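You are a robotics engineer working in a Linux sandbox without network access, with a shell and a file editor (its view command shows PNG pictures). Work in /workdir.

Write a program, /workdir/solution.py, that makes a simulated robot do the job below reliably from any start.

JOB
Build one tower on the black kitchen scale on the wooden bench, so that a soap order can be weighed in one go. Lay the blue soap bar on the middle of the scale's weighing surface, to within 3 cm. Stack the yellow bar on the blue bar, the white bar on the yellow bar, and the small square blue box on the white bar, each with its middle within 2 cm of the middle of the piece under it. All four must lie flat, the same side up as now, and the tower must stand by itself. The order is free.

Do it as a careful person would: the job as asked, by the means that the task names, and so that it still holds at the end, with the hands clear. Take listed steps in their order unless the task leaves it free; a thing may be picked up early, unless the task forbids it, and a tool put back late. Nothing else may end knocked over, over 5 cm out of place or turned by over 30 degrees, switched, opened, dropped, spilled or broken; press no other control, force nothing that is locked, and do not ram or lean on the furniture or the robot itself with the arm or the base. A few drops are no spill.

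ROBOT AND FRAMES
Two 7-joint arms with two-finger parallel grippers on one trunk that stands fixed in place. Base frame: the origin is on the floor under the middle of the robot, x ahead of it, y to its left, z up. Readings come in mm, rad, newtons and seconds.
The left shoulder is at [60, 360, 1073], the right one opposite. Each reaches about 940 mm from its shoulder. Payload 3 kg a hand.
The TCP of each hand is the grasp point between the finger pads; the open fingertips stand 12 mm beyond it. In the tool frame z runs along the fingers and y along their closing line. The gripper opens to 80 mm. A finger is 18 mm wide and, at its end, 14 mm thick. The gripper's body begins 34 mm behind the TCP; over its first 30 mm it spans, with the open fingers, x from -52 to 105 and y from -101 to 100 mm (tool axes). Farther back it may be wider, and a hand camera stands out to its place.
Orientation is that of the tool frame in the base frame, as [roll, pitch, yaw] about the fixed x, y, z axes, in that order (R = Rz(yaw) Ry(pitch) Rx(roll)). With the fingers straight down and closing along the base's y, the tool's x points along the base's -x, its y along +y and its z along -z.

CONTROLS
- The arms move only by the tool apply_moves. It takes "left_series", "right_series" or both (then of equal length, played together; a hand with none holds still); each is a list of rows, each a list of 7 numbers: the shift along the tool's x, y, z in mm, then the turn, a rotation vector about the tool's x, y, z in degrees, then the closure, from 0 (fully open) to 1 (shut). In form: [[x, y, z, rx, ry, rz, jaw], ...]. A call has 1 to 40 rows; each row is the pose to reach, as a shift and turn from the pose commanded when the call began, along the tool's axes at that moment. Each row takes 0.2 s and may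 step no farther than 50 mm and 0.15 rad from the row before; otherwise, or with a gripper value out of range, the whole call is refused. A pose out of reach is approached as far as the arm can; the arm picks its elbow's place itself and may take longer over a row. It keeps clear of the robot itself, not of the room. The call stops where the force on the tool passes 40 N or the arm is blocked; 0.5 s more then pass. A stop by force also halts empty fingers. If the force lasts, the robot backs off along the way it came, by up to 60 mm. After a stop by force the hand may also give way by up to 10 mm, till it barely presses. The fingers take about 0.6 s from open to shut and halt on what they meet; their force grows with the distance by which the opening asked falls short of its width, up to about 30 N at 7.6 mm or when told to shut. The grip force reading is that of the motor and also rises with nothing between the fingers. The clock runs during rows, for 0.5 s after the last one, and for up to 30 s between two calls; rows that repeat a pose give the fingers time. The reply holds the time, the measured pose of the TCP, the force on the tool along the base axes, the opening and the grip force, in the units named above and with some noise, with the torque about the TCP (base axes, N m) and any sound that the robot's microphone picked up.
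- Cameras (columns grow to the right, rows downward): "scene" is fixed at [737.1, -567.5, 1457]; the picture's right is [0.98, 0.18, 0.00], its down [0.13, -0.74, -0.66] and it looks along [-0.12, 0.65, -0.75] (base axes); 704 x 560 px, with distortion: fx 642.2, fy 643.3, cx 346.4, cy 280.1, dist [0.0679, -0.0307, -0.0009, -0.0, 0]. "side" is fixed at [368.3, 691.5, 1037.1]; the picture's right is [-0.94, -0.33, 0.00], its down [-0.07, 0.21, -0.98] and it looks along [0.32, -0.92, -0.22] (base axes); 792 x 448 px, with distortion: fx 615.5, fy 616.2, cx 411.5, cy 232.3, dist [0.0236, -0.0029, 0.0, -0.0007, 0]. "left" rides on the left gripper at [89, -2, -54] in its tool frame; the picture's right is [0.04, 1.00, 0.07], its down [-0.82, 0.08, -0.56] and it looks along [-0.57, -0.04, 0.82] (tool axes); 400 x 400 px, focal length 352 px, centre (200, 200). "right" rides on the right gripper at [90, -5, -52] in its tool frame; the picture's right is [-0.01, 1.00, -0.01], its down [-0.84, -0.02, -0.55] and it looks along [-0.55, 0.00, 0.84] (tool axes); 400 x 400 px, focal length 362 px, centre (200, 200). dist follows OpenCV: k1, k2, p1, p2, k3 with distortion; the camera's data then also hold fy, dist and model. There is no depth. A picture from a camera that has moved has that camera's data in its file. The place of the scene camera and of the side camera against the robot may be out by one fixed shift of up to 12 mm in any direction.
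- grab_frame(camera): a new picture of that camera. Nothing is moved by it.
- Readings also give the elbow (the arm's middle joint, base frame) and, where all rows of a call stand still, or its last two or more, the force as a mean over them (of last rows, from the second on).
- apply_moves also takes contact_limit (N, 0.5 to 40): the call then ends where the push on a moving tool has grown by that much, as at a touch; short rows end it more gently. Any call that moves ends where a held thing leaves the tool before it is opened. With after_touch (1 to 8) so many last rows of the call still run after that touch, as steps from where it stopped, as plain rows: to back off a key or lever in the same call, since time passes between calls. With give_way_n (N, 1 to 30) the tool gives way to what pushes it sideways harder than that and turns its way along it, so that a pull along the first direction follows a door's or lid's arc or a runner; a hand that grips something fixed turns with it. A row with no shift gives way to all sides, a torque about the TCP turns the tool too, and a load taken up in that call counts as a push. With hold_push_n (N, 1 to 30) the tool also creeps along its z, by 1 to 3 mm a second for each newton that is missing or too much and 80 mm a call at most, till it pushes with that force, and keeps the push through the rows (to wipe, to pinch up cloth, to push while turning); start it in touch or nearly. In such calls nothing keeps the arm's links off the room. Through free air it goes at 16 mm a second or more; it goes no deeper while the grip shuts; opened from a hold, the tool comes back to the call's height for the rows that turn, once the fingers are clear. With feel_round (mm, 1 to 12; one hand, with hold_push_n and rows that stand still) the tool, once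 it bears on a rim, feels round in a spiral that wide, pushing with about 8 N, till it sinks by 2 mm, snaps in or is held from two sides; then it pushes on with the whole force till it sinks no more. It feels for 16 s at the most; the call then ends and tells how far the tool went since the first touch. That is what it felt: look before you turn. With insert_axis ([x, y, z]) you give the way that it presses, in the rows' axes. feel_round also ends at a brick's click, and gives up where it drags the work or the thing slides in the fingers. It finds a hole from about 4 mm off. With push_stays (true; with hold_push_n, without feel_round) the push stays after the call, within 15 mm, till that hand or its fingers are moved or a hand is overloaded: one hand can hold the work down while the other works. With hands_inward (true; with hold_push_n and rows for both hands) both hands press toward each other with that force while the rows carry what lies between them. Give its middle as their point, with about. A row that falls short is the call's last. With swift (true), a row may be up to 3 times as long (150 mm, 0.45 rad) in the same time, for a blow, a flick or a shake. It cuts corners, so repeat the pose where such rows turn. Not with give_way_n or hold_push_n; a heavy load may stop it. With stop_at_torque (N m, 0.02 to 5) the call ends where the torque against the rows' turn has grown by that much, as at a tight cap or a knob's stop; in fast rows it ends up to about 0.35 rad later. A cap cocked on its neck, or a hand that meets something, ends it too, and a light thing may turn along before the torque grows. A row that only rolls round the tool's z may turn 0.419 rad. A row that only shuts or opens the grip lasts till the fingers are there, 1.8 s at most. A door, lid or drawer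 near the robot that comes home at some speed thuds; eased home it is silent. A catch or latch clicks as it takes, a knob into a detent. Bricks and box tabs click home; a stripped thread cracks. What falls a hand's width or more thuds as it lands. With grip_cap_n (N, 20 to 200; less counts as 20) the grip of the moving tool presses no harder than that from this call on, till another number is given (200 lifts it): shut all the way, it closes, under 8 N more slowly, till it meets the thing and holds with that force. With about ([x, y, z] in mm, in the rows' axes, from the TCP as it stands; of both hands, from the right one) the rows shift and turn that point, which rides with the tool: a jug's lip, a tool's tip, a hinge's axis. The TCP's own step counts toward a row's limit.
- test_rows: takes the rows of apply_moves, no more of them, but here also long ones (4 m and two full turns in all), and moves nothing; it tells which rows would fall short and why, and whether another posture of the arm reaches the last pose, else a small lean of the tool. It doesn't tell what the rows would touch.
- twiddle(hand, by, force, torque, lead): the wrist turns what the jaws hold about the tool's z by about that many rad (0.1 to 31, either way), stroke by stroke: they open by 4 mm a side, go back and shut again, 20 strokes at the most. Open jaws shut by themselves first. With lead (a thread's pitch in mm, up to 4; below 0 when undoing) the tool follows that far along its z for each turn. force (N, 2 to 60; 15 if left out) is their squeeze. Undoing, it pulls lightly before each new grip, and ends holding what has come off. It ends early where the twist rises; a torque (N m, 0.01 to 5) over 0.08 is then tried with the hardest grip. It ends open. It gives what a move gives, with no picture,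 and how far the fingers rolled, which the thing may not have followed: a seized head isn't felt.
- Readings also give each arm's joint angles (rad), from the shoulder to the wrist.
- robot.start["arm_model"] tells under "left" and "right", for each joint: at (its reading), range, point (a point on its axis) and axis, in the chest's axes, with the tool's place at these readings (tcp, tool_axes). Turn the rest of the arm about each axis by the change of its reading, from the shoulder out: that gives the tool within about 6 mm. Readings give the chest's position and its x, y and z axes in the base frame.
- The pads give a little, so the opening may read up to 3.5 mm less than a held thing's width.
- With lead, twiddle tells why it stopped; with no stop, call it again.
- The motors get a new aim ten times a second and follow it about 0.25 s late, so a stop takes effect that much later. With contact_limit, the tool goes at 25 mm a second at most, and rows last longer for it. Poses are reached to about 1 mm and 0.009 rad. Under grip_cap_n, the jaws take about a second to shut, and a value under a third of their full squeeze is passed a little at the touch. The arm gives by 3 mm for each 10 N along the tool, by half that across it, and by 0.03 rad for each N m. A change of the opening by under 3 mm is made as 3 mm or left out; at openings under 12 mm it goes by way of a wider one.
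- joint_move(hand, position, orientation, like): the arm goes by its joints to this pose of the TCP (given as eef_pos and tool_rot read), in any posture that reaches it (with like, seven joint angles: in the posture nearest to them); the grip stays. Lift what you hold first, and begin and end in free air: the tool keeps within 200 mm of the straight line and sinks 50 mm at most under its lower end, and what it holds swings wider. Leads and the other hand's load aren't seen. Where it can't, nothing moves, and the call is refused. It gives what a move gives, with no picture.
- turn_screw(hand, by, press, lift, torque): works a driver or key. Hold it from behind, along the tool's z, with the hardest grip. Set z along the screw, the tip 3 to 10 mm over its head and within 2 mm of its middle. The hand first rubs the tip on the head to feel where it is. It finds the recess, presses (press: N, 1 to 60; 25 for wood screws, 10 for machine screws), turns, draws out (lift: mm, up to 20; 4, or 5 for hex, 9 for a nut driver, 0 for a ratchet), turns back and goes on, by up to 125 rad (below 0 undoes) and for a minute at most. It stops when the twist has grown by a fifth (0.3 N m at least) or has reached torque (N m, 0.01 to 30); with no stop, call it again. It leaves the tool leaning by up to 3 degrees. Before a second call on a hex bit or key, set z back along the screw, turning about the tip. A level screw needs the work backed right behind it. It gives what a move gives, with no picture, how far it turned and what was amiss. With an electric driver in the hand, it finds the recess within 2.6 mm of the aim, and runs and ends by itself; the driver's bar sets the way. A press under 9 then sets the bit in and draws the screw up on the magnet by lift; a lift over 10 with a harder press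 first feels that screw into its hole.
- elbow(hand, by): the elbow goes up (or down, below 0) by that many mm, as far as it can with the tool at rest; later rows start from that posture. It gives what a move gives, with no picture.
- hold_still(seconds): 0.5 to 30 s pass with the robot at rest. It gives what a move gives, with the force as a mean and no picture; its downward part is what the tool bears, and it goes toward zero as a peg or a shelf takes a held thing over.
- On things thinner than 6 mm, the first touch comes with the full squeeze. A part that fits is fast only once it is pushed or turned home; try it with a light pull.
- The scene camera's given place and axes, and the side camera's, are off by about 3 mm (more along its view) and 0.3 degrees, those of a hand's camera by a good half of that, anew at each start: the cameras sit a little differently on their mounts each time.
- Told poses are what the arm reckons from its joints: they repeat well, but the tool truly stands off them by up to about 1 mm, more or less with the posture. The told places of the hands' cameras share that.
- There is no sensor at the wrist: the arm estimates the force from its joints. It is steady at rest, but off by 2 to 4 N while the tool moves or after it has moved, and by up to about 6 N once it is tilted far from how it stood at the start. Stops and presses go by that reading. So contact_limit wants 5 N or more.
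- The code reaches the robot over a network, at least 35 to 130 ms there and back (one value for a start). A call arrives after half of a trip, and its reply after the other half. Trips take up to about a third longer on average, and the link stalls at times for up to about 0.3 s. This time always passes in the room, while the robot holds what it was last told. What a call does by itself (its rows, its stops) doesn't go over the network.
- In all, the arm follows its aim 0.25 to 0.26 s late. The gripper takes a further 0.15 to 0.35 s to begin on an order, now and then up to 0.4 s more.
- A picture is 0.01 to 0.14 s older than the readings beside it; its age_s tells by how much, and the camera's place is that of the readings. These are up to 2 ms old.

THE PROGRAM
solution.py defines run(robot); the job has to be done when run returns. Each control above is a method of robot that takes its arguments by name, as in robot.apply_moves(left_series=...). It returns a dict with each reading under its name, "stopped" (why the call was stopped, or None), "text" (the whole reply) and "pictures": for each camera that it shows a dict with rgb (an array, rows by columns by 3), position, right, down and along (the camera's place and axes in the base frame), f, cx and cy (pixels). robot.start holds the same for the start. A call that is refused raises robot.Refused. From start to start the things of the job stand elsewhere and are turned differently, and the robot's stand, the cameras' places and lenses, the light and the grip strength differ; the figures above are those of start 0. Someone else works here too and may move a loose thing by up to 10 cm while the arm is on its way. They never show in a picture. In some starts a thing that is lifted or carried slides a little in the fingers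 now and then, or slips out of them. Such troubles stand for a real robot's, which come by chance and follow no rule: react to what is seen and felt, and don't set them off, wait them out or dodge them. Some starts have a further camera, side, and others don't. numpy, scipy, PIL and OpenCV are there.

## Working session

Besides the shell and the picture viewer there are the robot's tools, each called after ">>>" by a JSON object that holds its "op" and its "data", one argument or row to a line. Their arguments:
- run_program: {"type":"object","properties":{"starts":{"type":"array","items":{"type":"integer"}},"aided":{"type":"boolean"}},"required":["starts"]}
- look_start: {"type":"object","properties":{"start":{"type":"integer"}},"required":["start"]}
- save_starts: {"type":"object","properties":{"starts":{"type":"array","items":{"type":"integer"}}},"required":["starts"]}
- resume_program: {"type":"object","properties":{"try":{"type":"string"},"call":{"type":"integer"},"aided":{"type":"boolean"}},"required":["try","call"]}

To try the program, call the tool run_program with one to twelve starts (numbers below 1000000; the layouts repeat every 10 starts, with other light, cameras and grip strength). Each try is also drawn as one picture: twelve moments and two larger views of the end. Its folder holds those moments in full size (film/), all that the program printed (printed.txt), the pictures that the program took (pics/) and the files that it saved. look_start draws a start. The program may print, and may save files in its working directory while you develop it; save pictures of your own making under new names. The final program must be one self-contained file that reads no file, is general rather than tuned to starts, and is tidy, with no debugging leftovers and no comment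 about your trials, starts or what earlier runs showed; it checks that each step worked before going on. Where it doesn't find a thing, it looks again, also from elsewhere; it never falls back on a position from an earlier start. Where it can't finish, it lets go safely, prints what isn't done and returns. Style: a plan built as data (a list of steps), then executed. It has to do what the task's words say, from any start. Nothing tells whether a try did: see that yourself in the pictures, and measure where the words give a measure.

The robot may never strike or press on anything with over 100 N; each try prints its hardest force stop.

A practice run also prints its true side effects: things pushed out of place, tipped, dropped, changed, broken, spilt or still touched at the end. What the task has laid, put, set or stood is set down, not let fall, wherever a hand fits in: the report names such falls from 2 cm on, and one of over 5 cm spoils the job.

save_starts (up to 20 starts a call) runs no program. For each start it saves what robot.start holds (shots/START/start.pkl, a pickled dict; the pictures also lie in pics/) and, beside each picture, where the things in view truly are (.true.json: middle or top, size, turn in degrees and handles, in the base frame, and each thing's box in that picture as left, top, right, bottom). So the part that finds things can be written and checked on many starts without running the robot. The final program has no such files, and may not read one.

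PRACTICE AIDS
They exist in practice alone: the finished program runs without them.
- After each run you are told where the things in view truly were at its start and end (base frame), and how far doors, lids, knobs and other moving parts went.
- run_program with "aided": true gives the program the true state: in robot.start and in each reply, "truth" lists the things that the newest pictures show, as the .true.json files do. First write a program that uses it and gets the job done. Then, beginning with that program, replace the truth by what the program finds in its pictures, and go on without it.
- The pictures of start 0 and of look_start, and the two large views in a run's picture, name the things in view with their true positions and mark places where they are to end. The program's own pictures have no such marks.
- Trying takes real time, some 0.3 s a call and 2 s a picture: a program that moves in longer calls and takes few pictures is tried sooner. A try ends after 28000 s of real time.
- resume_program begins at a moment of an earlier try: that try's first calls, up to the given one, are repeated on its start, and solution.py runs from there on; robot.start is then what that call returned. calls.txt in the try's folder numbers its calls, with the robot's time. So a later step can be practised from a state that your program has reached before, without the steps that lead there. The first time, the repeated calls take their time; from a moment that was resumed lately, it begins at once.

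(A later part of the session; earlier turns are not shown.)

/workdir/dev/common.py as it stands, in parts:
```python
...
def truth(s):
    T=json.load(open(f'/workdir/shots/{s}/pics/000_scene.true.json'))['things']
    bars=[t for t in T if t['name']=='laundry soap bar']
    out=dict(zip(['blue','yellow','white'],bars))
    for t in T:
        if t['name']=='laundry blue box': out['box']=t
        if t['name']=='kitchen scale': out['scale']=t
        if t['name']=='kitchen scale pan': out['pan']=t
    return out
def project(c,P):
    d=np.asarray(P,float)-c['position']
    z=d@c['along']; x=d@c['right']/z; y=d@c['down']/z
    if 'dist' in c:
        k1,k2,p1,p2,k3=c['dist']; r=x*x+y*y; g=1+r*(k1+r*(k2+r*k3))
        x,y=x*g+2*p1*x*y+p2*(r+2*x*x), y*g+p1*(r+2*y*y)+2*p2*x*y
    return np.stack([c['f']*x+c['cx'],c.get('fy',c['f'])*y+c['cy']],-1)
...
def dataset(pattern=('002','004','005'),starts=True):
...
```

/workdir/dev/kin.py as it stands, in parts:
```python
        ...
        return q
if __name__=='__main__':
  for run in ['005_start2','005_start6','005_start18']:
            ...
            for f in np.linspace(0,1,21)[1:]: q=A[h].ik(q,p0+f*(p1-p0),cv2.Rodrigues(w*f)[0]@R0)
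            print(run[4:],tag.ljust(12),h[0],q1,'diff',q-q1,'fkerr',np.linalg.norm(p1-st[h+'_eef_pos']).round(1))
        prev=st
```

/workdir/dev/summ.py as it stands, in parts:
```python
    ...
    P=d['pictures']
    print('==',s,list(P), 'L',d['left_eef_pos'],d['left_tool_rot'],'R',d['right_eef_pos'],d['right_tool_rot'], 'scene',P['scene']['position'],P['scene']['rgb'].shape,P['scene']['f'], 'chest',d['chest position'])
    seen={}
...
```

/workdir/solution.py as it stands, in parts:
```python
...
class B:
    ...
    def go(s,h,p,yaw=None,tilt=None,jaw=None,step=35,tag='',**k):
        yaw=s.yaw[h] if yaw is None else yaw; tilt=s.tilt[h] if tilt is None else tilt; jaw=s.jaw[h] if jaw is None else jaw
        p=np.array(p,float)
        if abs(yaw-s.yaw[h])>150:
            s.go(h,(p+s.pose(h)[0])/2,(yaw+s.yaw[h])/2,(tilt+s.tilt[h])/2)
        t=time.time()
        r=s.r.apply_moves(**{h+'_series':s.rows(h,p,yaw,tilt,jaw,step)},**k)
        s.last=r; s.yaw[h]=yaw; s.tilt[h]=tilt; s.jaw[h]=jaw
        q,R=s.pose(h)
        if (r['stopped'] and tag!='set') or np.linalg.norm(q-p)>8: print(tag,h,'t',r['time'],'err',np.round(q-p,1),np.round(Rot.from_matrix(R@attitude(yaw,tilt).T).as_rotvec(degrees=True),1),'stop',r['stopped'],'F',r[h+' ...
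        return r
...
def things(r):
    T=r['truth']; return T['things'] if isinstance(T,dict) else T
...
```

View /workdir/dev/z.png

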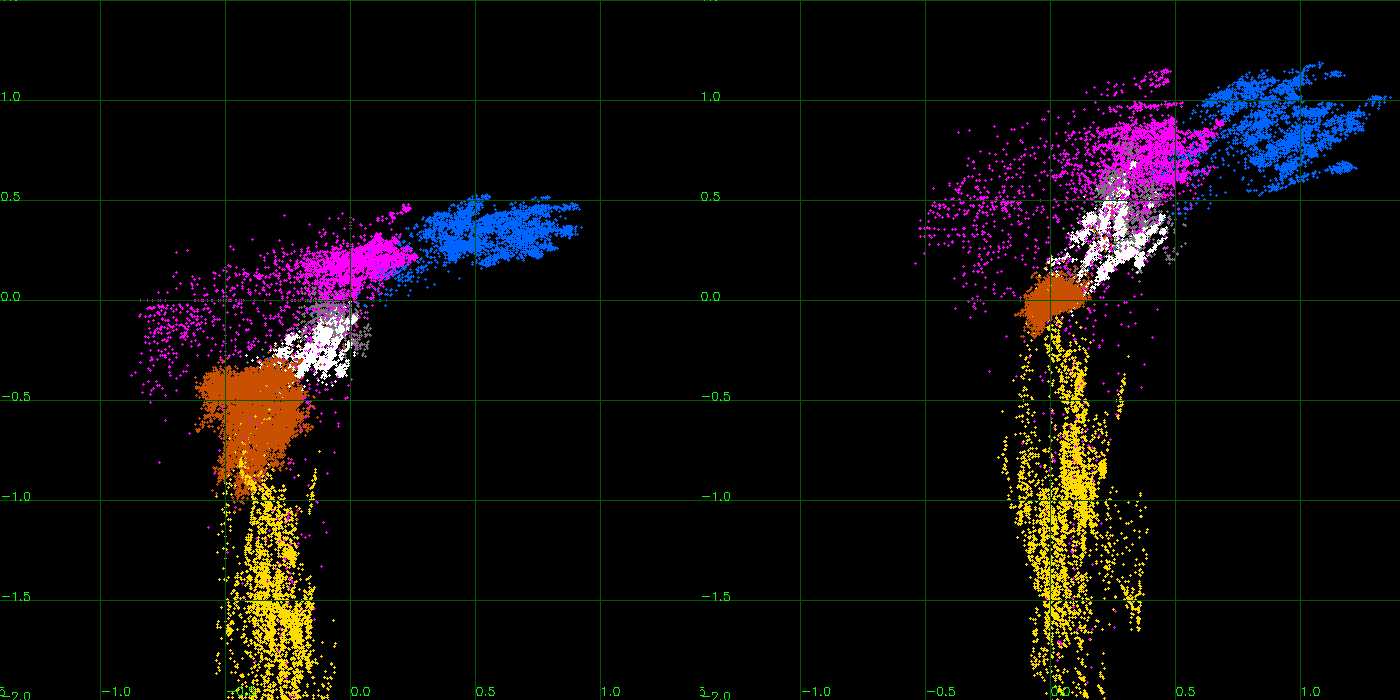

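```bash
mkdir -p /workdir/src; cd /workdir/src; cat > a_head.py <<'E'
"""Stack three soap bars and a small box into one tower on the kitchen scale.

Things are found by colour and located by fitting the outline of a rounded block to the pictures.
Each piece is checked before it is gripped, while it is held and after it has been set down.
Lengths are in mm and angles in degrees, in the robot's base frame.
"""
import itertools
from dataclasses import dataclass, replace

import cv2
import numpy as np
from scipy.spatial.transform import Rotation

E
cat > b_see.py <<'E'
# ---------------------------------------------------------------------------- shapes


@dataclass(frozen=True)
class Kind:
    """What a thing is like. The size is nominal; the fit adjusts it to the pictures."""
    label: str
    size: tuple
    rounding: tuple
    symmetry: int = 180
    grip_cap: float = 200.0


KINDS = {
    "scale": Kind("kitchen scale", (220, 170, 18), (20, 20, 2)),
    "blue": Kind("blue bar", (100, 55, 36), (5, 5, 5)),
    "yellow": Kind("yellow bar", (100, 55, 36), (5, 5, 5)),
    "white": Kind("white bar", (100, 55, 36), (5, 5, 5)),
    "box": Kind("blue box", (45, 45, 20), (1, 1, 1), symmetry=90, grip_cap=20.0),
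}
UP = np.array([0.0, 0.0, 1.0])
SIGNS = np.array(list(itertools.product((-1.0, 1.0), repeat=3)))
OCTANT = np.array([d for d in itertools.product((0.0, 1.0), repeat=3) if any(d)])
OCTANT /= np.linalg.norm(OCTANT, axis=1, keepdims=True)


def turn(axis, degrees):
    """The rotation about the x, y or z axis."""
    return cv2.Rodrigues(np.eye(3)["xyz".index(axis)] * np.radians(degrees))[0]


def wrap(angle, period=360):
    return (angle + period / 2) % period - period / 2


def ramp(value, zero, one):
    return np.clip((value - zero) / (one - zero), 0, 1)


def grid(xs, ys, z=0.0):
    """Points on a level plane, as an array of len(xs) by len(ys) by 3."""
    x, y = np.meshgrid(xs, ys, indexing="ij")
    return np.stack([x, y, np.full(x.shape, float(z))], -1)


@dataclass(frozen=True, eq=False)
class Block:
    """A thing's size and pose; the columns of rot are its length, width and height axes."""
    name: str
    size: np.ndarray
    centre: np.ndarray
    rot: np.ndarray

    @property
    def yaw(self):
        axis = self.rot[:, 0] if abs(self.rot[2, 0]) < 0.8 else self.rot[:, 2]
        return float(np.degrees(np.arctan2(axis[1], axis[0])))

    @property
    def tilt(self):
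        return float(np.degrees(np.arccos(min(1.0, abs(self.rot[2, 2])))))

    @property
    def height(self):
        return float(np.abs(self.rot[2]) @ self.size)

    @property
    def top(self):
        return self.centre[2] + self.height / 2

    @property
    def foot(self):
        return self.centre[2] - self.height / 2

    def local(self, points):
        return (points - self.centre) @ self.rot

    def world(self, points):
        return points @ self.rot.T + self.centre

    def surface(self):
        """Points whose convex hull is the block with its edges rounded."""
        rounding = np.array(KINDS[self.name].rounding)
        corner = self.size / 2 - rounding + OCTANT * rounding
        return self.world((SIGNS[:, None] * corner).reshape(-1, 3))

    def distance(self, points):
        """How far the points are from the block; below 0 inside it."""
        out = np.abs(self.local(points)) - self.size / 2
        return np.linalg.norm(np.maximum(out, 0), axis=-1) + np.minimum(out.max(-1), 0)

    def covers(self, point, margin=0.0):
        """Whether the point lies over or under the block."""
        return self.distance(np.array([point[0], point[1], self.centre[2]])) < margin

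    def hides(self, eye, points):
        """Which of the points are hidden behind the block from the eye."""
        start = self.local(eye)
        ray = self.local(points) - start
        ray = np.where(np.abs(ray) < 1e-9, 1e-9, ray)
        a, b = (-self.size / 2 - start) / ray, (self.size / 2 - start) / ray
        enter, leave = np.minimum(a, b).max(-1), np.maximum(a, b).min(-1)
        return (enter < leave) & (leave > 0) & (enter < 0.995)


# ---------------------------------------------------------------------------- seeing


class View:
    """One picture with its camera, and how much each pixel looks like each thing."""

    def __init__(self, picture, blockers=()):
        self.eye = np.array(picture["position"], float)
        self.axes = np.array([picture["right"], picture["down"], picture["along"]], float)
        self.focal = np.array([picture["f"], picture.get("fy", picture["f"])])
        self.middle = np.array([picture["cx"], picture["cy"]]) - 0.5
        self.dist = picture.get("dist", np.zeros(5))
        self.blockers = list(blockers)
        rgb = cv2.GaussianBlur(np.asarray(picture["rgb"], np.float32), (0, 0), 1.0)
        logs = np.log(rgb + 12)
        self.colour = np.dstack([logs[..., 1] - logs[..., 0], logs[..., 2] - logs[..., 1], rgb.max(-1)])
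        self.maps = {}

    def rays(self, points):
        """The points' undistorted picture coordinates and their depths."""
        local = (points - self.eye) @ self.axes.T
        depth = np.maximum(local[..., 2:], 5.0)
        return local[..., :2] / depth, depth[..., 0]

    def project(self, points):
        x, y = np.moveaxis(self.rays(points)[0], -1, 0)
        k1, k2, p1, p2, k3 = self.dist
        r = np.minimum(x * x + y * y, 1.0)
        gain = 1 + r * (k1 + r * (k2 + r * k3))
        bent = [x * gain + 2 * p1 * x * y + p2 * (r + 2 * x * x), y * gain + p1 * (r + 2 * y * y) + 2 * p2 * x * y]
        return np.stack(bent, -1) * self.focal + self.middle

    def sees(self, points, others=(), border=3):
        pixels = self.project(points)
        seen = ((pixels > border) & (pixels < np.array(self.colour.shape[1::-1]) - 1 - border)).all(-1)
        for block in (*self.blockers, *others):
            seen &= ~block.hides(self.eye, points)
        return seen

    @staticmethod
    def read(image, pixels):
        """The image's values at a two-dimensional array of pixel positions."""
        return cv2.remap(image, pixels.astype(np.float32), None, cv2.INTER_LINEAR, borderMode=cv2.BORDER_REPLICATE)

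    def wood_colour(self, bench_points, others):
        """The bench's typical colour in this picture, or None if too little of it shows."""
        colours = self.read(self.colour, self.project(bench_points))[self.sees(bench_points, others)]
        green, blue, level = colours.T
        colours = colours[(green < -0.1) & (blue < -0.25) & (blue > -1.15) & (level > 35)]
        if len(colours) < 60:
            return None
        wood = np.median(colours, 0)
        for radius in (0.25, 0.15):
            near = np.linalg.norm(colours[:, :2] - wood[:2], axis=1) < radius
            wood = np.median(colours[near], 0) if near.any() else wood
        return wood

    def classify(self, wood):
        """Rate the pixels from 0 to 1 for each thing, by their colour against that of the wood."""
        green, blue, level = np.moveaxis(self.colour, -1, 0)
        paler = green - wood[0] + blue - wood[1]
        light = level / wood[2]
        violet = blue - 0.5 * np.minimum(green, 0)
        maps = {
            "wood": ramp(np.hypot(green - wood[0], blue - wood[1]), 0.24, 0.14) * ramp(light, 0.25, 0.4),
            "scale": ramp(light, 0.62, 0.38) * ramp(paler, 0.12, 0.3) * ramp(green + blue, 0.35, 0.15),
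            "blue": ramp(green + 0.5 * blue, 0.12, 0.38),
            "yellow": ramp(wood[1] - blue, 0.1, 0.36) * ramp(green - wood[0], -0.4, -0.25),
            "white": ramp(paler, 0.1, 0.32) * ramp(violet, 0.08, 0.0) * ramp(green, 0.25, 0.12) * ramp(light, 0.4, 0.6),
            "box": ramp(violet, -0.03, 0.08) * ramp(green - blue, 0.12, 0.02) * ramp(level, 22, 36),
        }
        self.maps = {name: image.astype(np.float32) for name, image in maps.items()}
        return self

    def outline(self, block, others):
        """Visible points round the block's silhouette, their outward normals, and the visible share."""
        surface = block.surface()
        flat = self.rays(surface)[0]
        hull = cv2.convexHull(flat.astype(np.float32), returnPoints=False).ravel()
        loop = np.append(hull, hull[0])
        run = np.append(0, np.cumsum(np.linalg.norm(np.diff(surface[loop], axis=0), axis=1)))
        at = (np.arange(120) + 0.5) * run[-1] / 120
        points = np.stack([np.interp(at, run, column) for column in surface[loop].T], -1)
        along = np.diff(flat[loop], axis=0)[np.searchsorted(run, at) - 1]
        normals = along[:, ::-1] * (1, -1) / (np.linalg.norm(along, axis=1, keepdims=True) + 1e-12)
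        normals *= np.sign(((self.rays(points)[0] - flat.mean(0)) * normals).sum(-1, keepdims=True))
        seen = self.sees(points, others)
        return points[seen], normals[seen], seen.mean()

    def edges(self, name, points, normals, reach):
        """How many pixels out along each normal the thing's colour ends, and how clearly."""
        pixels = self.project(points)
        span = int(np.clip(reach * self.focal[0] / np.median(self.rays(points)[1]), 3, 70))
        width = 3 if span < 10 else 5
        steps = np.arange(-span - width, span + width + 1)
        lines = pixels[:, None] + normals[:, None] * steps[:, None]
        sums = np.cumsum(self.read(self.maps[name], lines), axis=1)
        sums = np.pad(sums, ((0, 0), (1, 0)))
        i = np.arange(width, width + 2 * span + 1)
        drop = (sums[:, i] - sums[:, i - width] - sums[:, i + width + 1] + sums[:, i + 1]) / width
        best = np.argmax(drop * (1 - 0.25 * (steps[i] / span) ** 2), axis=1)
        # The edge itself is where the colour changes fastest, close to that place.
        colours = self.read(self.colour, lines)
        colours[..., 2] = 0.5 * np.log(colours[..., 2] + 12)
        change = np.linalg.norm(colours[:, 2:] - colours[:, :-2], axis=-1) ** 2 + 1e-9
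        near = change * (np.abs(steps[1:-1] - steps[i][best, None]) <= 2)
        return near @ steps[1:-1] / near.sum(1), drop[np.arange(len(best)), best]

    def match(self, block, others):
        """How well the picture bears the block out, from 0 to 1, and how much of its outline shows."""
        points, normals, share = self.outline(block, others)
        if len(points) < 12:
            return 0.0, share
        offset, clarity = self.edges(block.name, points, normals, 3)
        slack = np.maximum(1.8, 1.5 * self.focal[0] / self.rays(points)[1])
        support = np.mean((np.abs(offset) < slack) & (clarity > 0.25))
        inner = block.centre + (points - block.centre) * np.array([0.9, 0.7, 0.45])[:, None, None]
        fill = self.read(self.maps[block.name], self.project(inner))[self.sees(inner, others)]
        return float(support * ramp(fill.mean(), 0.2, 0.6)) if len(fill) else 0.0, share


@dataclass(frozen=True)
class Freedom:
    """How far a fit may take a block from its first guess: shifts, turns and shares of its size."""
    shift: tuple
    turn: tuple
    size: float = 0.0


SLIDING = Freedom((100, 100, 0), (0, 0, 60))
RESTING = Freedom((100, 100, 20), (0, 0, 60), 0.02)
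TUMBLED = Freedom((100, 100, 30), (25, 25, 60))
IN_FINGERS = Freedom((20, 2, 12), (1, 15, 2))


def fit(block, views, others=(), freedom=SLIDING, frame=np.eye(3), reaches=(14, 14, 9, 6, 3, 3)):
    """Move the block till its outline lies on the edges in the views. Returns it and its match."""
    spread = np.concatenate([freedom.shift, np.radians(freedom.turn), np.full(2, freedom.size)])
    moved = np.zeros(8)
    for reach in reaches:
        slopes, offsets, weights = [], [], []
        for view in views:
            points, normals, _ = view.outline(block, others)
            if len(points) < 12:
                continue
            offset, clarity = view.edges(block.name, points, normals, reach)
            flat, depth = view.rays(points)
            pull = normals @ view.axes[:2] - (normals * flat).sum(-1, keepdims=True) * view.axes[2]
            pull *= (view.focal[0] / depth)[:, None]
            growth = (pull @ block.rot * block.local(points))[:, :2]
            slopes.append(np.hstack([pull @ frame, np.cross(points - block.centre, pull) @ frame, growth]) * spread)
            offsets.append(offset)
            weights.append(0.15 * ramp(clarity, 0.15, 0.6))
        if not slopes:
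            return block, 0.0
        slopes, offsets, weights = np.vstack(slopes), np.concatenate(offsets), np.concatenate(weights)
        step, left = np.zeros(8), np.zeros(len(offsets))
        for _ in range(5):
            usual = max(1.0, 1.5 * float(np.median(np.abs(left))))
            weighted = slopes.T * weights / (1 + (left / usual) ** 2)
            step = np.linalg.solve(weighted @ slopes + np.eye(8), weighted @ offsets - moved)
            left = offsets - slopes @ step
        moved += step
        step = step * spread
        block = replace(block, centre=block.centre + frame @ step[:3],
                        rot=cv2.Rodrigues(frame @ step[3:6])[0] @ block.rot,
                        size=block.size * np.exp([*step[6:], 0]))
    rated = [view.match(block, others) for view in views]
    return block, min((match * float(ramp(share, 0.05, 0.25)) for match, share in rated if share > 0), default=0.0)


def blobs(view, name, size, level, middle, radius):
    """The places on a level plane where the picture shows most of a thing's colour, best first."""
    cell = 4.0
    steps = np.arange(-radius, radius + cell, cell)
    plane = grid(middle[0] + steps, middle[1] + steps, level)
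    top = (view.read(view.maps[name], view.project(plane)) * view.sees(plane)).astype(np.float32)
    sigma = np.sqrt(size[0] * size[1]) / 3.5 / cell
    inner, outer = (cv2.GaussianBlur(top, (0, 0), s, borderType=cv2.BORDER_CONSTANT) for s in (sigma, 2.5 * sigma))
    response = inner - outer
    peaks = (response == cv2.dilate(response, np.ones((9, 9)))) & (response > 0.08)
    return plane[peaks][np.argsort(-response[peaks])]


def search(name, size, view, others, level, middle, radius, rest=np.eye(3), freedom=SLIDING):
    """Look for a thing that rests at the given level. Returns the fits with their matches."""
    height = np.abs(rest[2]) @ size
    found = []
    for place in blobs(view, name, size, level + height / 2, middle, radius)[:4]:
        yaws = range(0, KINDS[name].symmetry if rest[2, 2] else 180, 30)
        guesses = [Block(name, size, place, turn("z", yaw) @ rest) for yaw in yaws]
        rough = max((fit(guess, [view], others, reaches=(25, 18, 12, 6)) for guess in guesses), key=lambda f: f[1])
        found.append(fit(rough[0], [view], others, freedom))
    return found


E
cd ../dev; cat > ev1.py <<'E'
from common import *
import time,sys
exec(open('/workdir/src/a_head.py').read()+open('/workdir/src/b_see.py').read())
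np.set_printoptions(precision=1,suppress=True,linewidth=150)
def blk(n,t): return Block(n,np.array(KINDS[n].size,float),np.array(t['centre'],float),turn('z',t['yaw']+(90 if n=='scale' else 0)))
def fingers(st,h):
    p=np.array(st[h+'_eef_pos']); R=Rotation.from_euler('xyz',st[h+'_tool_rot']).as_matrix(); g=st[h+'_finger_gap']
    return [Block('finger',np.array([24.,32,52]),p+R@[0,s*(g/2+14),-11],R) for s in(-1,1)]
def mk(d,last={}):
    B={n:blk(n,d['W'][n]) for n in KINDS}
    v=View(d['pic'],fingers(d['state'],d['cam']) if d['cam'] in('left','right') else ())
    sc=B['scale']; pts=grid(np.arange(-160,161,8.)+sc.centre[0],np.arange(-330,331,8.)+sc.centre[1],sc.foot)
    w=v.wood_colour(pts,[replace(b,size=b.size+10) for b in B.values()])
    if w is None: w=last[d['run'],d['cam']]
    last[d['run'],d['cam']]=w
    return v.classify(w),B
def draw(d,v,blocks,name):
    im=d['pic']['rgb'][...,::-1].copy(); m=cv2.cvtColor((v.maps[name]*255).astype(np.uint8),cv2.COLOR_GRAY2BGR)
    for b,c in blocks:
        for p in v.project(v.outline(b,())[0]): cv2.circle(im,tuple(np.round(p).astype(int)),1,c,-1)
    if d['cam']=='scene':
        c=np.clip(v.project(blocks[0][0].centre).astype(int),100,[604,460]); im,m=[a[c[1]-100:c[1]+100,c[0]-100:c[0]+100] for a in(im,m)]
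    im=np.hstack([cv2.resize(a,(250,250)) for a in(im,m)]); cv2.putText(im,f"{d['run']} {d['tag']} {name}",(3,12),0,.45,(0,255,0)); return im
def sheet(ims,n=4,f='z.png'):
    while len(ims)%n: ims.append(ims[0]*0)
    cv2.imwrite('/workdir/dev/'+f,np.vstack([np.hstack(ims[i:i+n]) for i in range(0,len(ims),n)]))
if __name__=='__main__':
    D=dataset(); res={}; worst=[]; t0=time.time()
    for d in D:
        if d['cam']=='scene' and d['tag'] in('park','start'): names=list(KINDS); kind='scene'
        elif d['cam']!='scene' and d['tag'].split()[-1] in('high','low','placed'): names=[d['tag'].split()[0]]; kind=d['tag'].split()[1]
        else: continue
        v,B=mk(d)
        for n in names:
            t=B[n]; others=[b for k,b in B.items() if k!=n] if kind!='scene' else []
            F=search(n,t.size,v,others,t.foot,*(((750,0),520) if kind=='scene' else (t.centre,160)))
            F.sort(key=lambda f:-f[1])
            if not F: print('none',d['run'],d['tag'],n); continue
            b,q=F[0]; e=np.linalg.norm(b.centre-t.centre); ey=wrap(b.yaw-t.yaw,KINDS[n].symmetry)
            q2=max([f[1] for f in F if np.linalg.norm(f[0].centre-t.centre)>35],default=0)
            res.setdefault((kind,n),[]).append((e,abs(ey),q,q2)); worst.append((q-q2,draw(d,v,[(t,(0,0,255)),(b,(0,255,0))],n),f"{d['run']} {d['tag']} {n} q={q:.2f} q2={q2:.2f} e={e:.1f}"))
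    np.set_printoptions(precision=2)
    for k,r in res.items():
        r=np.array(r); print(k,len(r),'err',np.percentile(r[:,0],[50,100]),'yaw',np.percentile(r[:,1],[50,100]),'q',np.percentile(r[:,2],[0,10,50]),'false',r[:,3].max().round(2))
    worst.sort(key=lambda w:w[0]); print([w[2] for w in worst[:16]]); sheet([w[1] for w in worst[:16]]); print(time.time()-t0)
E
python3 ev1.py
```

```text
('scene', 'scale') 33 err [ 8.07 16.05] yaw [0.4  1.75] q [0.5  0.66 0.81] false 0.55
('scene', 'blue') 33 err [ 7.81 17.88] yaw [0.36 3.68] q [0.68 0.71 0.92] false 0.62
('scene', 'yellow') 33 err [ 8.13 17.32] yaw [0.54 2.25] q [0.53 0.87 1.  ] false 0.61
('scene', 'white') 33 err [ 7.51 18.96] yaw [0.41 1.12] q [0.68 0.7  1.  ] false 0.64
('scene', 'box') 33 err [  9.39 738.8 ] yaw [ 1.03 39.42] q [0.45 0.74 0.92] false 0.69
('high', 'blue') 13 err [1.96 3.16] yaw [0.16 0.35] q [0.75 0.96 1.  ] false 0.0
('low', 'blue') 15 err [2.14 5.17] yaw [0.33 1.55] q [0.4  0.82 0.99] false 0.0
('placed', 'blue') 13 err [1.98 3.33] yaw [0.21 0.6 ] q [0.8  0.96 1.  ] false 0.0
('high', 'yellow') 15 err [2.48 4.3 ] yaw [0.14 1.12] q [0.83 0.97 1.  ] false 0.0
('low', 'yellow') 18 err [ 1.81 27.24] yaw [0.39 1.12] q [0.29 0.95 1.  ] false 0.0
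('placed', 'yellow') 12 err [1.82 3.52] yaw [0.31 0.53] q [0.98 0.99 1.  ] false 0.0
('high', 'white') 13 err [  1.72 146.79] yaw [ 0.23 58.96] q [0.87 1.   1.  ] false 0.91
('low', 'white') 13 err [1.29 3.45] yaw [0.25 0.48] q [0.66 0.79 1.  ] false 0.62
('placed', 'white') 12 err [1.53 3.33] yaw [0.22 0.54] q [0.76 1.   1.  ] false 0.0
('high', 'box') 12 err [  2.19 143.49] yaw [ 0.37 12.19] q [0.68 0.85 0.89] false 0.9
('low', 'box') 14 err [  2.46 126.4 ] yaw [ 0.41 22.13] q [0.45 0.57 0.85] false 0.96
('placed', 'box') 11 err [  2.73 166.01] yaw [0.65 1.7 ] q [0.36 0.61 0.77] false 0.96
['s1 start box q=0.45 q2=0.45 e=154.8', 's11 start box q=0.55 q2=0.55 e=738.8', '005_start2 white high white q=0.87 q2=0.87 e=146.8', '005_start2 box low box q=0.60 q2=0.60 e=126.4', '005_start5 box high box q=0.89 q2=0.89 e=134.1', '005_start7 box placed box q=0.84 q2=0.84 e=163.6', '005_start8 box high box q=0.90 q2=0.90 e=143.5', '005_start9 box placed box q=0.96 q2=0.96 e=166.0', '005_start3 box low box q=1.00 q2=0.96 e=0.8', '005_start14 white high white q=1.00 q2=0.91 e=0.8', '005_start2 box placed box q=0.68 q2=0.56 e=2.6', 's17 start blue q=0.74 q2=0.62 e=5.7', '005_start8 park scale q=0.50 q2=0.38 e=6.7', '005_start10 box placed box q=0.82 q2=0.66 e=2.7', '005_start4 white high white q=1.00 q2=0.83 e=1.6', '005_start9 park box q=0.68 q2=0.51 e=19.5']
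23.615625143051147
```

View /workdir/dev/z.png

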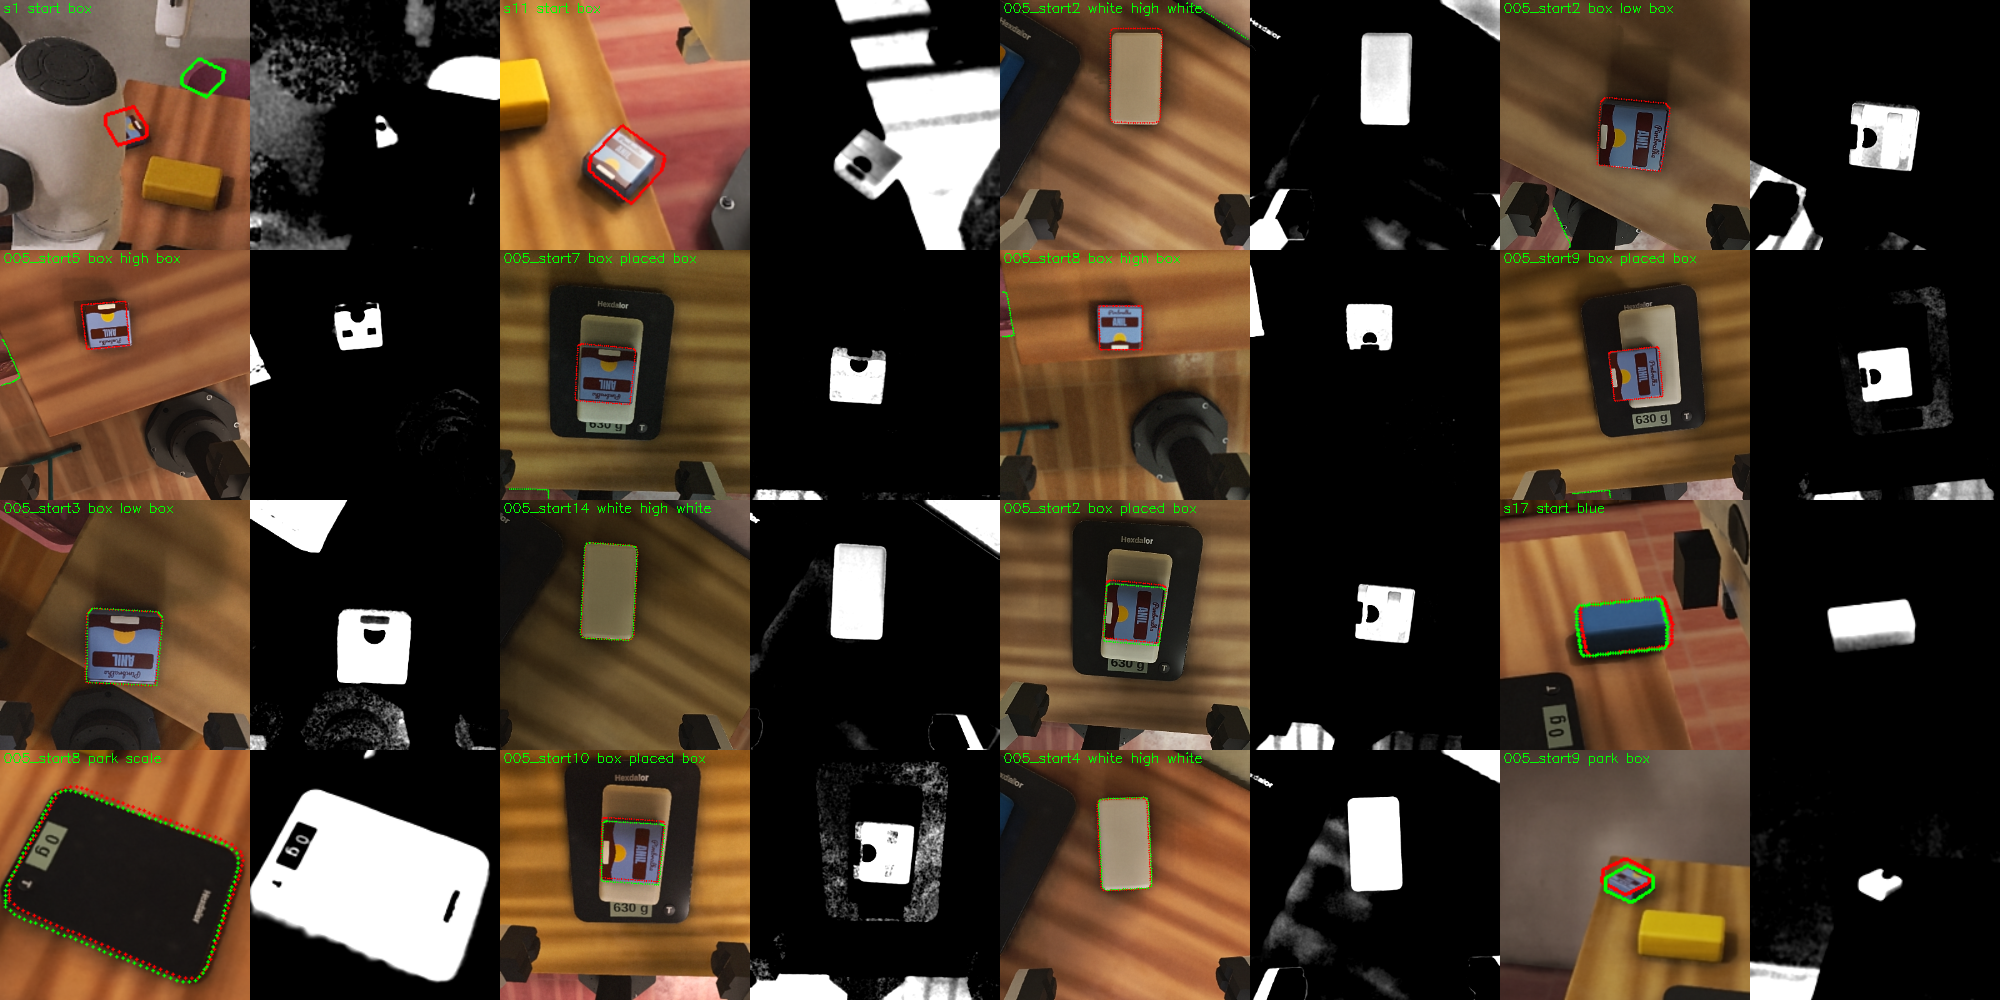

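```bash
cd /workdir/src; python3 - <<'E'
s=open('b_see.py').read()
s=s.replace('''        self.maps = {name: image.astype(np.float32) for name, image in maps.items()}
        return self
''','''        self.maps = {name: image.astype(np.float32) for name, image in maps.items()}
        # The box is printed in dark red and light blue; only the blue tells it from other things.
        self.telling = dict(self.maps, box=self.maps["box"] * ramp(green + blue, -0.05, 0.1).astype(np.float32))
        return self
''')
s=s.replace("        self.maps = {}\n","        self.maps, self.telling = {}, {}\n")
s=s.replace('''        fill = self.read(self.maps[block.name], self.project(inner))[self.sees(inner, others)]
        return float(support * ramp(fill.mean(), 0.2, 0.6)) if len(fill) else 0.0, share
''','''        fill = self.read(self.telling[block.name], self.project(inner))[self.sees(inner, others)]
        full = KINDS[block.name].fill
        return float(support * ramp(fill.mean(), full / 3, full)) if len(fill) else 0.0, share

    def bench_around(self, block, others):
        """The share of the block's surroundings that is bench, scale or another known thing."""
        points, normals, _ = self.outline(block, others)
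        if not len(points):
            return 0.0
        ring = points + 12 * normals @ self.axes[:2]
        ground = self.maps["wood"] if block.name == "scale" else np.maximum(self.maps["wood"], self.maps["scale"])
        known = np.zeros(len(ring), bool)
        for other in others:
            known |= other.hides(self.eye, self.eye + 2 * (ring - self.eye))
        return float(np.maximum(self.read(ground, self.project(ring[None]))[0], known).mean())
''')
s=s.replace("    symmetry: int = 180\n","    fill: float = 0.6\n    symmetry: int = 180\n").replace("(1, 1, 1), symmetry=90","(1, 1, 1), fill=0.25, symmetry=90")
s=s.replace("top = (view.read(view.maps[name]","top = (view.read(view.telling[name]")
s=s.replace('''        found.append(fit(rough[0], [view], others, freedom))
''','''        block, match = fit(rough[0], [view], others, freedom)
        shown = ramp(view.outline(block, others)[2], 0.25, 0.7) * ramp(view.bench_around(block, others), 0.05, 0.35)
        found.append((block, match * float(shown)))
''')
open('b_see.py','w').write(s)
E
cd ../dev; python3 ev1.py
```

```text
('scene', 'scale') 33 err [ 8.07 16.05] yaw [0.4  1.75] q [0.5  0.66 0.81] false 0.49
('scene', 'blue') 33 err [ 7.81 17.88] yaw [0.36 3.68] q [0.68 0.71 0.92] false 0.47
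('scene', 'yellow') 33 err [ 8.13 17.32] yaw [0.54 2.25] q [0.53 0.87 1.  ] false 0.51
('scene', 'white') 33 err [ 7.51 18.96] yaw [0.41 1.12] q [0.68 0.7  1.  ] false 0.61
('scene', 'box') 33 err [ 8.72 25.03] yaw [ 0.96 19.77] q [0.31 0.74 0.92] false 0.67
('high', 'blue') 13 err [1.96 3.16] yaw [0.16 0.35] q [0.75 0.96 1.  ] false 0.0
('low', 'blue') 15 err [2.14 5.17] yaw [0.33 1.55] q [0.4  0.61 0.99] false 0.0
('placed', 'blue') 13 err [1.98 3.33] yaw [0.21 0.6 ] q [0.8  0.96 1.  ] false 0.0
('high', 'yellow') 15 err [2.48 4.3 ] yaw [0.14 1.12] q [0.83 0.97 1.  ] false 0.0
('low', 'yellow') 18 err [ 1.81 27.24] yaw [0.39 1.12] q [0.29 0.8  1.  ] false 0.0
('placed', 'yellow') 12 err [1.82 3.52] yaw [0.31 0.53] q [0.98 0.99 1.  ] false 0.0
('high', 'white') 13 err [1.72 3.94] yaw [0.23 0.55] q [0.81 1.   1.  ] false 0.08
('low', 'white') 13 err [1.29 3.45] yaw [0.25 0.48] q [0.66 0.79 1.  ] false 0.0
('placed', 'white') 12 err [1.53 3.33] yaw [0.22 0.54] q [0.76 1.   1.  ] false 0.0
('high', 'box') 12 err [1.79 3.47] yaw [0.29 0.61] q [0.68 0.81 0.88] false 0.36
('low', 'box') 14 err [ 2.45 12.96] yaw [0.33 0.85] q [0.45 0.54 0.83] false 0.15
('placed', 'box') 11 err [ 2.61 11.71] yaw [0.55 1.17] q [0.36 0.61 0.75] false 0.0
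['005_start8 park scale q=0.50 q2=0.38 e=6.7', 's8 start scale q=0.57 q2=0.38 e=8.3', 's19 start box q=0.75 q2=0.51 e=6.2', '005_start2 park white q=0.68 q2=0.44 e=10.1', 's2 start white q=0.68 q2=0.42 e=10.1', '005_start10 park box q=0.95 q2=0.67 e=13.7', '005_start18 yellow low yellow q=0.29 q2=0.00 e=2.6', 's17 start box q=0.93 q2=0.63 e=6.0', '005_start7 park scale q=0.67 q2=0.37 e=4.3', '005_start5 park scale q=0.65 q2=0.35 e=3.2', 's1 start box q=0.31 q2=0.00 e=25.0', '005_start6 park scale q=0.80 q2=0.49 e=9.4', 's6 start white q=0.68 q2=0.35 e=6.2', 's16 start white q=0.74 q2=0.40 e=6.2', 's14 start blue q=0.71 q2=0.36 e=8.0', '005_start3 box placed box q=0.36 q2=0.00 e=1.6']
24.07351040840149
```

View /workdir/dev/z.png

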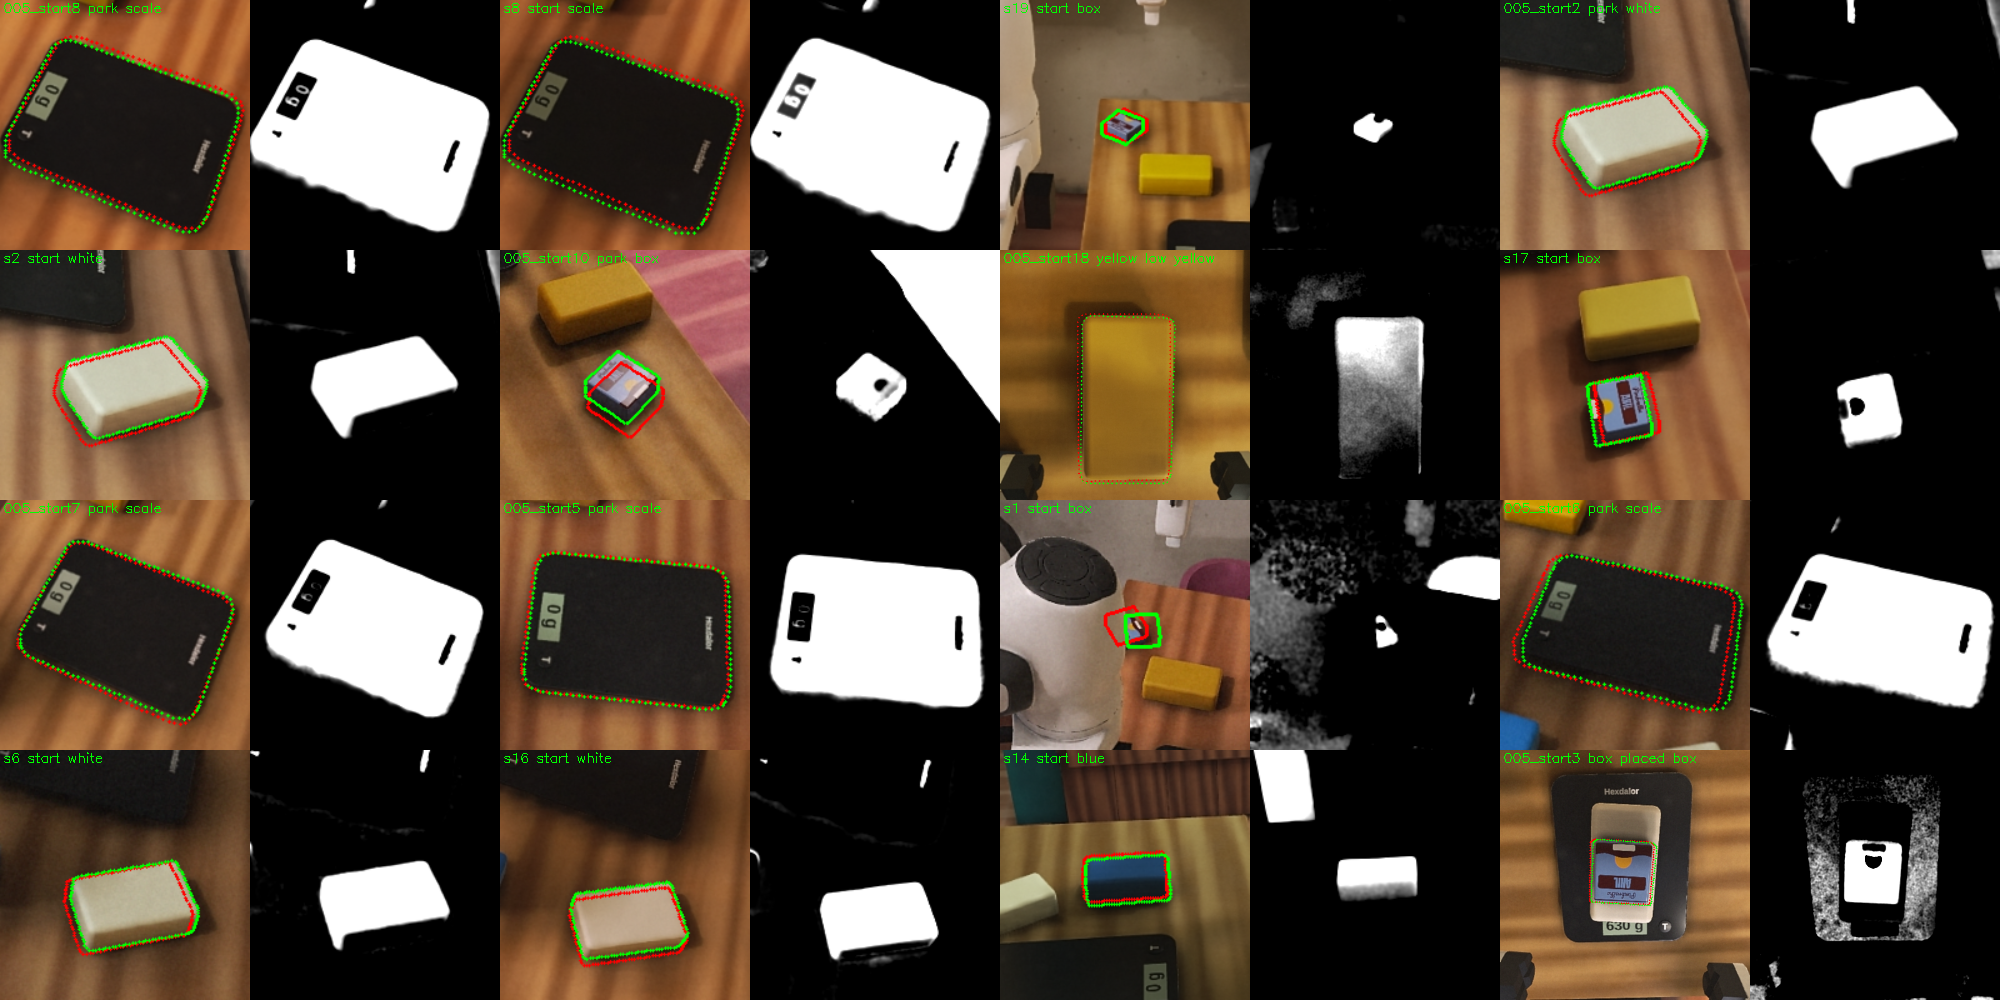

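```bash
cd /workdir/src; python3 - <<'E'
s=open('b_see.py').read()
a=s.index("        sums = np.cumsum(self.read(self.maps[name]"); b=s.index("    def match(")
s=s[:a]+'''        sums = np.pad(np.cumsum(self.read(self.maps[name], lines), axis=1), ((0, 0), (1, 0)))
        i = np.arange(width, width + 2 * span + 1)
        inside, outside = (sums[:, i] - sums[:, i - width]) / width, (sums[:, i + width + 1] - sums[:, i + 1]) / width
        colours = self.read(self.colour, lines)
        colours[..., 2] = 0.6 * np.log(colours[..., 2] + 12)
        change = np.linalg.norm(colours[:, i + 1] - colours[:, i - 1], axis=-1)
        # A sharp change of colour counts too, unless the thing's colour goes on beyond it.
        clarity = inside - outside + 0.5 * ramp(change, 0.02, 0.1) * (1 - outside)
        best = np.argmax(clarity * (1 - 0.25 * (steps[i] / span) ** 2), axis=1)
        near = (change ** 2 + 1e-9) * (np.abs(steps[i] - steps[i][best, None]) <= 2)
        return near @ steps[i] / near.sum(1), clarity[np.arange(len(best)), best]

'''+s[b:]
s=s.replace('''"yellow": ramp(wood[1] - blue, 0.1, 0.36) * ramp(green - wood[0], -0.4, -0.25),''','''"yellow": ramp(wood[1] - blue + 0.5 * (green - wood[0]), 0.07, 0.3) * ramp(green - wood[0], -0.4, -0.25),''')
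s=s.replace('''ramp(green - blue, 0.12, 0.02) * ramp(level, 22, 36),''','''ramp(green - blue, 0.12, 0.02) * np.maximum(
                ramp(light, 0.35, 0.55), ramp(np.hypot(green, blue), 0.1, 0.18)),''')
open('b_see.py','w').write(s)
s=open('../dev/ev1.py').read()
s=s.replace("    np.set_printoptions(precision=2)\n","    np.set_printoptions(precision=2)\n    false.sort(key=lambda w:-w[0]); print([w[2] for w in false[:8]])\n").replace("worst=[];","worst=[]; false=[];")
s=s.replace("            res.setdefault","            for f in F:\n                if np.linalg.norm(f[0].centre-t.centre)>35 and f[1]>.3 and d['tag']!='x': false.append((f[1],draw(d,v,[(f[0],(255,255,0))],n),f'{n} {f[1]:.2f} {f[0].centre.round()}'))\n            res.setdefault")
s=s.replace("worst.append((q-q2,","worst.append((q,").replace("worst[:16]]); sheet([w[1] for w in worst[:16]])","worst[:8]]); sheet([w[1] for w in worst[:8]+false[:8]])")
open('../dev/ev1.py','w').write(s)
E
cd ../dev; python3 ev1.py
```

```text
['yellow 1.00 [ 575. -529.  773.]', 'box 0.73 [ 710. -250.  760.]', 'blue 0.72 [ 883. -453.  776.]', 'blue 0.67 [ 802. -540.  770.]', 'box 0.67 [ 698. -296.  760.]', 'blue 0.64 [ 802. -540.  770.]', 'yellow 0.62 [ 783. -519.  773.]', 'white 0.62 [976. 414. 768.]']
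('scene', 'scale') 33 err [ 7.7  16.06] yaw [0.48 1.72] q [0.6  0.73 0.91] false 0.55
('scene', 'blue') 33 err [ 7.74 19.27] yaw [0.42 3.49] q [0.91 0.94 1.  ] false 0.72
('scene', 'yellow') 33 err [ 8.27 17.32] yaw [0.43 1.74] q [0.95 0.98 1.  ] false 1.0
('scene', 'white') 33 err [ 7.57 18.67] yaw [0.31 1.53] q [0.93 0.99 1.  ] false 0.62
('scene', 'box') 33 err [ 9.26 25.79] yaw [ 0.72 23.89] q [0.35 0.8  0.95] false 0.73
('high', 'blue') 13 err [1.9  3.17] yaw [0.2  0.43] q [0.76 0.96 1.  ] false 0.0
('low', 'blue') 15 err [1.69 5.32] yaw [0.33 1.62] q [0.39 0.63 0.99] false 0.0
('placed', 'blue') 13 err [1.98 3.26] yaw [0.24 0.61] q [0.79 0.92 1.  ] false 0.0
('high', 'yellow') 15 err [2.47 4.28] yaw [0.1  0.55] q [0.92 1.   1.  ] false 0.0
('low', 'yellow') 18 err [ 1.76 27.19] yaw [0.38 1.06] q [0.52 0.93 1.  ] false 0.0
('placed', 'yellow') 12 err [1.77 3.45] yaw [0.27 0.51] q [0.96 0.99 1.  ] false 0.0
('high', 'white') 13 err [1.7  4.07] yaw [0.23 0.55] q [0.81 1.   1.  ] false 0.07
('low', 'white') 13 err [1.28 3.46] yaw [0.23 0.48] q [0.69 0.74 1.  ] false 0.0
('placed', 'white') 12 err [1.53 3.33] yaw [0.22 0.54] q [0.76 1.   1.  ] false 0.0
('high', 'box') 12 err [1.84 3.55] yaw [0.22 0.55] q [0.96 0.97 1.  ] false 0.41
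('low', 'box') 14 err [ 2.43 13.08] yaw [0.58 1.04] q [0.62 0.7  0.88] false 0.47
('placed', 'box') 11 err [ 2.54 11.6 ] yaw [0.39 1.31] q [0.39 0.68 0.77] false 0.0
['s1 start box q=0.35 q2=0.00 e=25.8', '005_start2 blue low blue q=0.39 q2=0.00 e=1.7', '005_start3 box placed box q=0.39 q2=0.00 e=1.8', 's11 start box q=0.39 q2=0.00 e=7.7', '004_start1 yellow low yellow q=0.52 q2=0.00 e=6.5', '005_start4 blue low blue q=0.54 q2=0.00 e=5.3', 's8 start scale q=0.60 q2=0.42 e=8.3', '005_start5 box low box q=0.62 q2=0.00 e=12.3']
27.201683521270752
```

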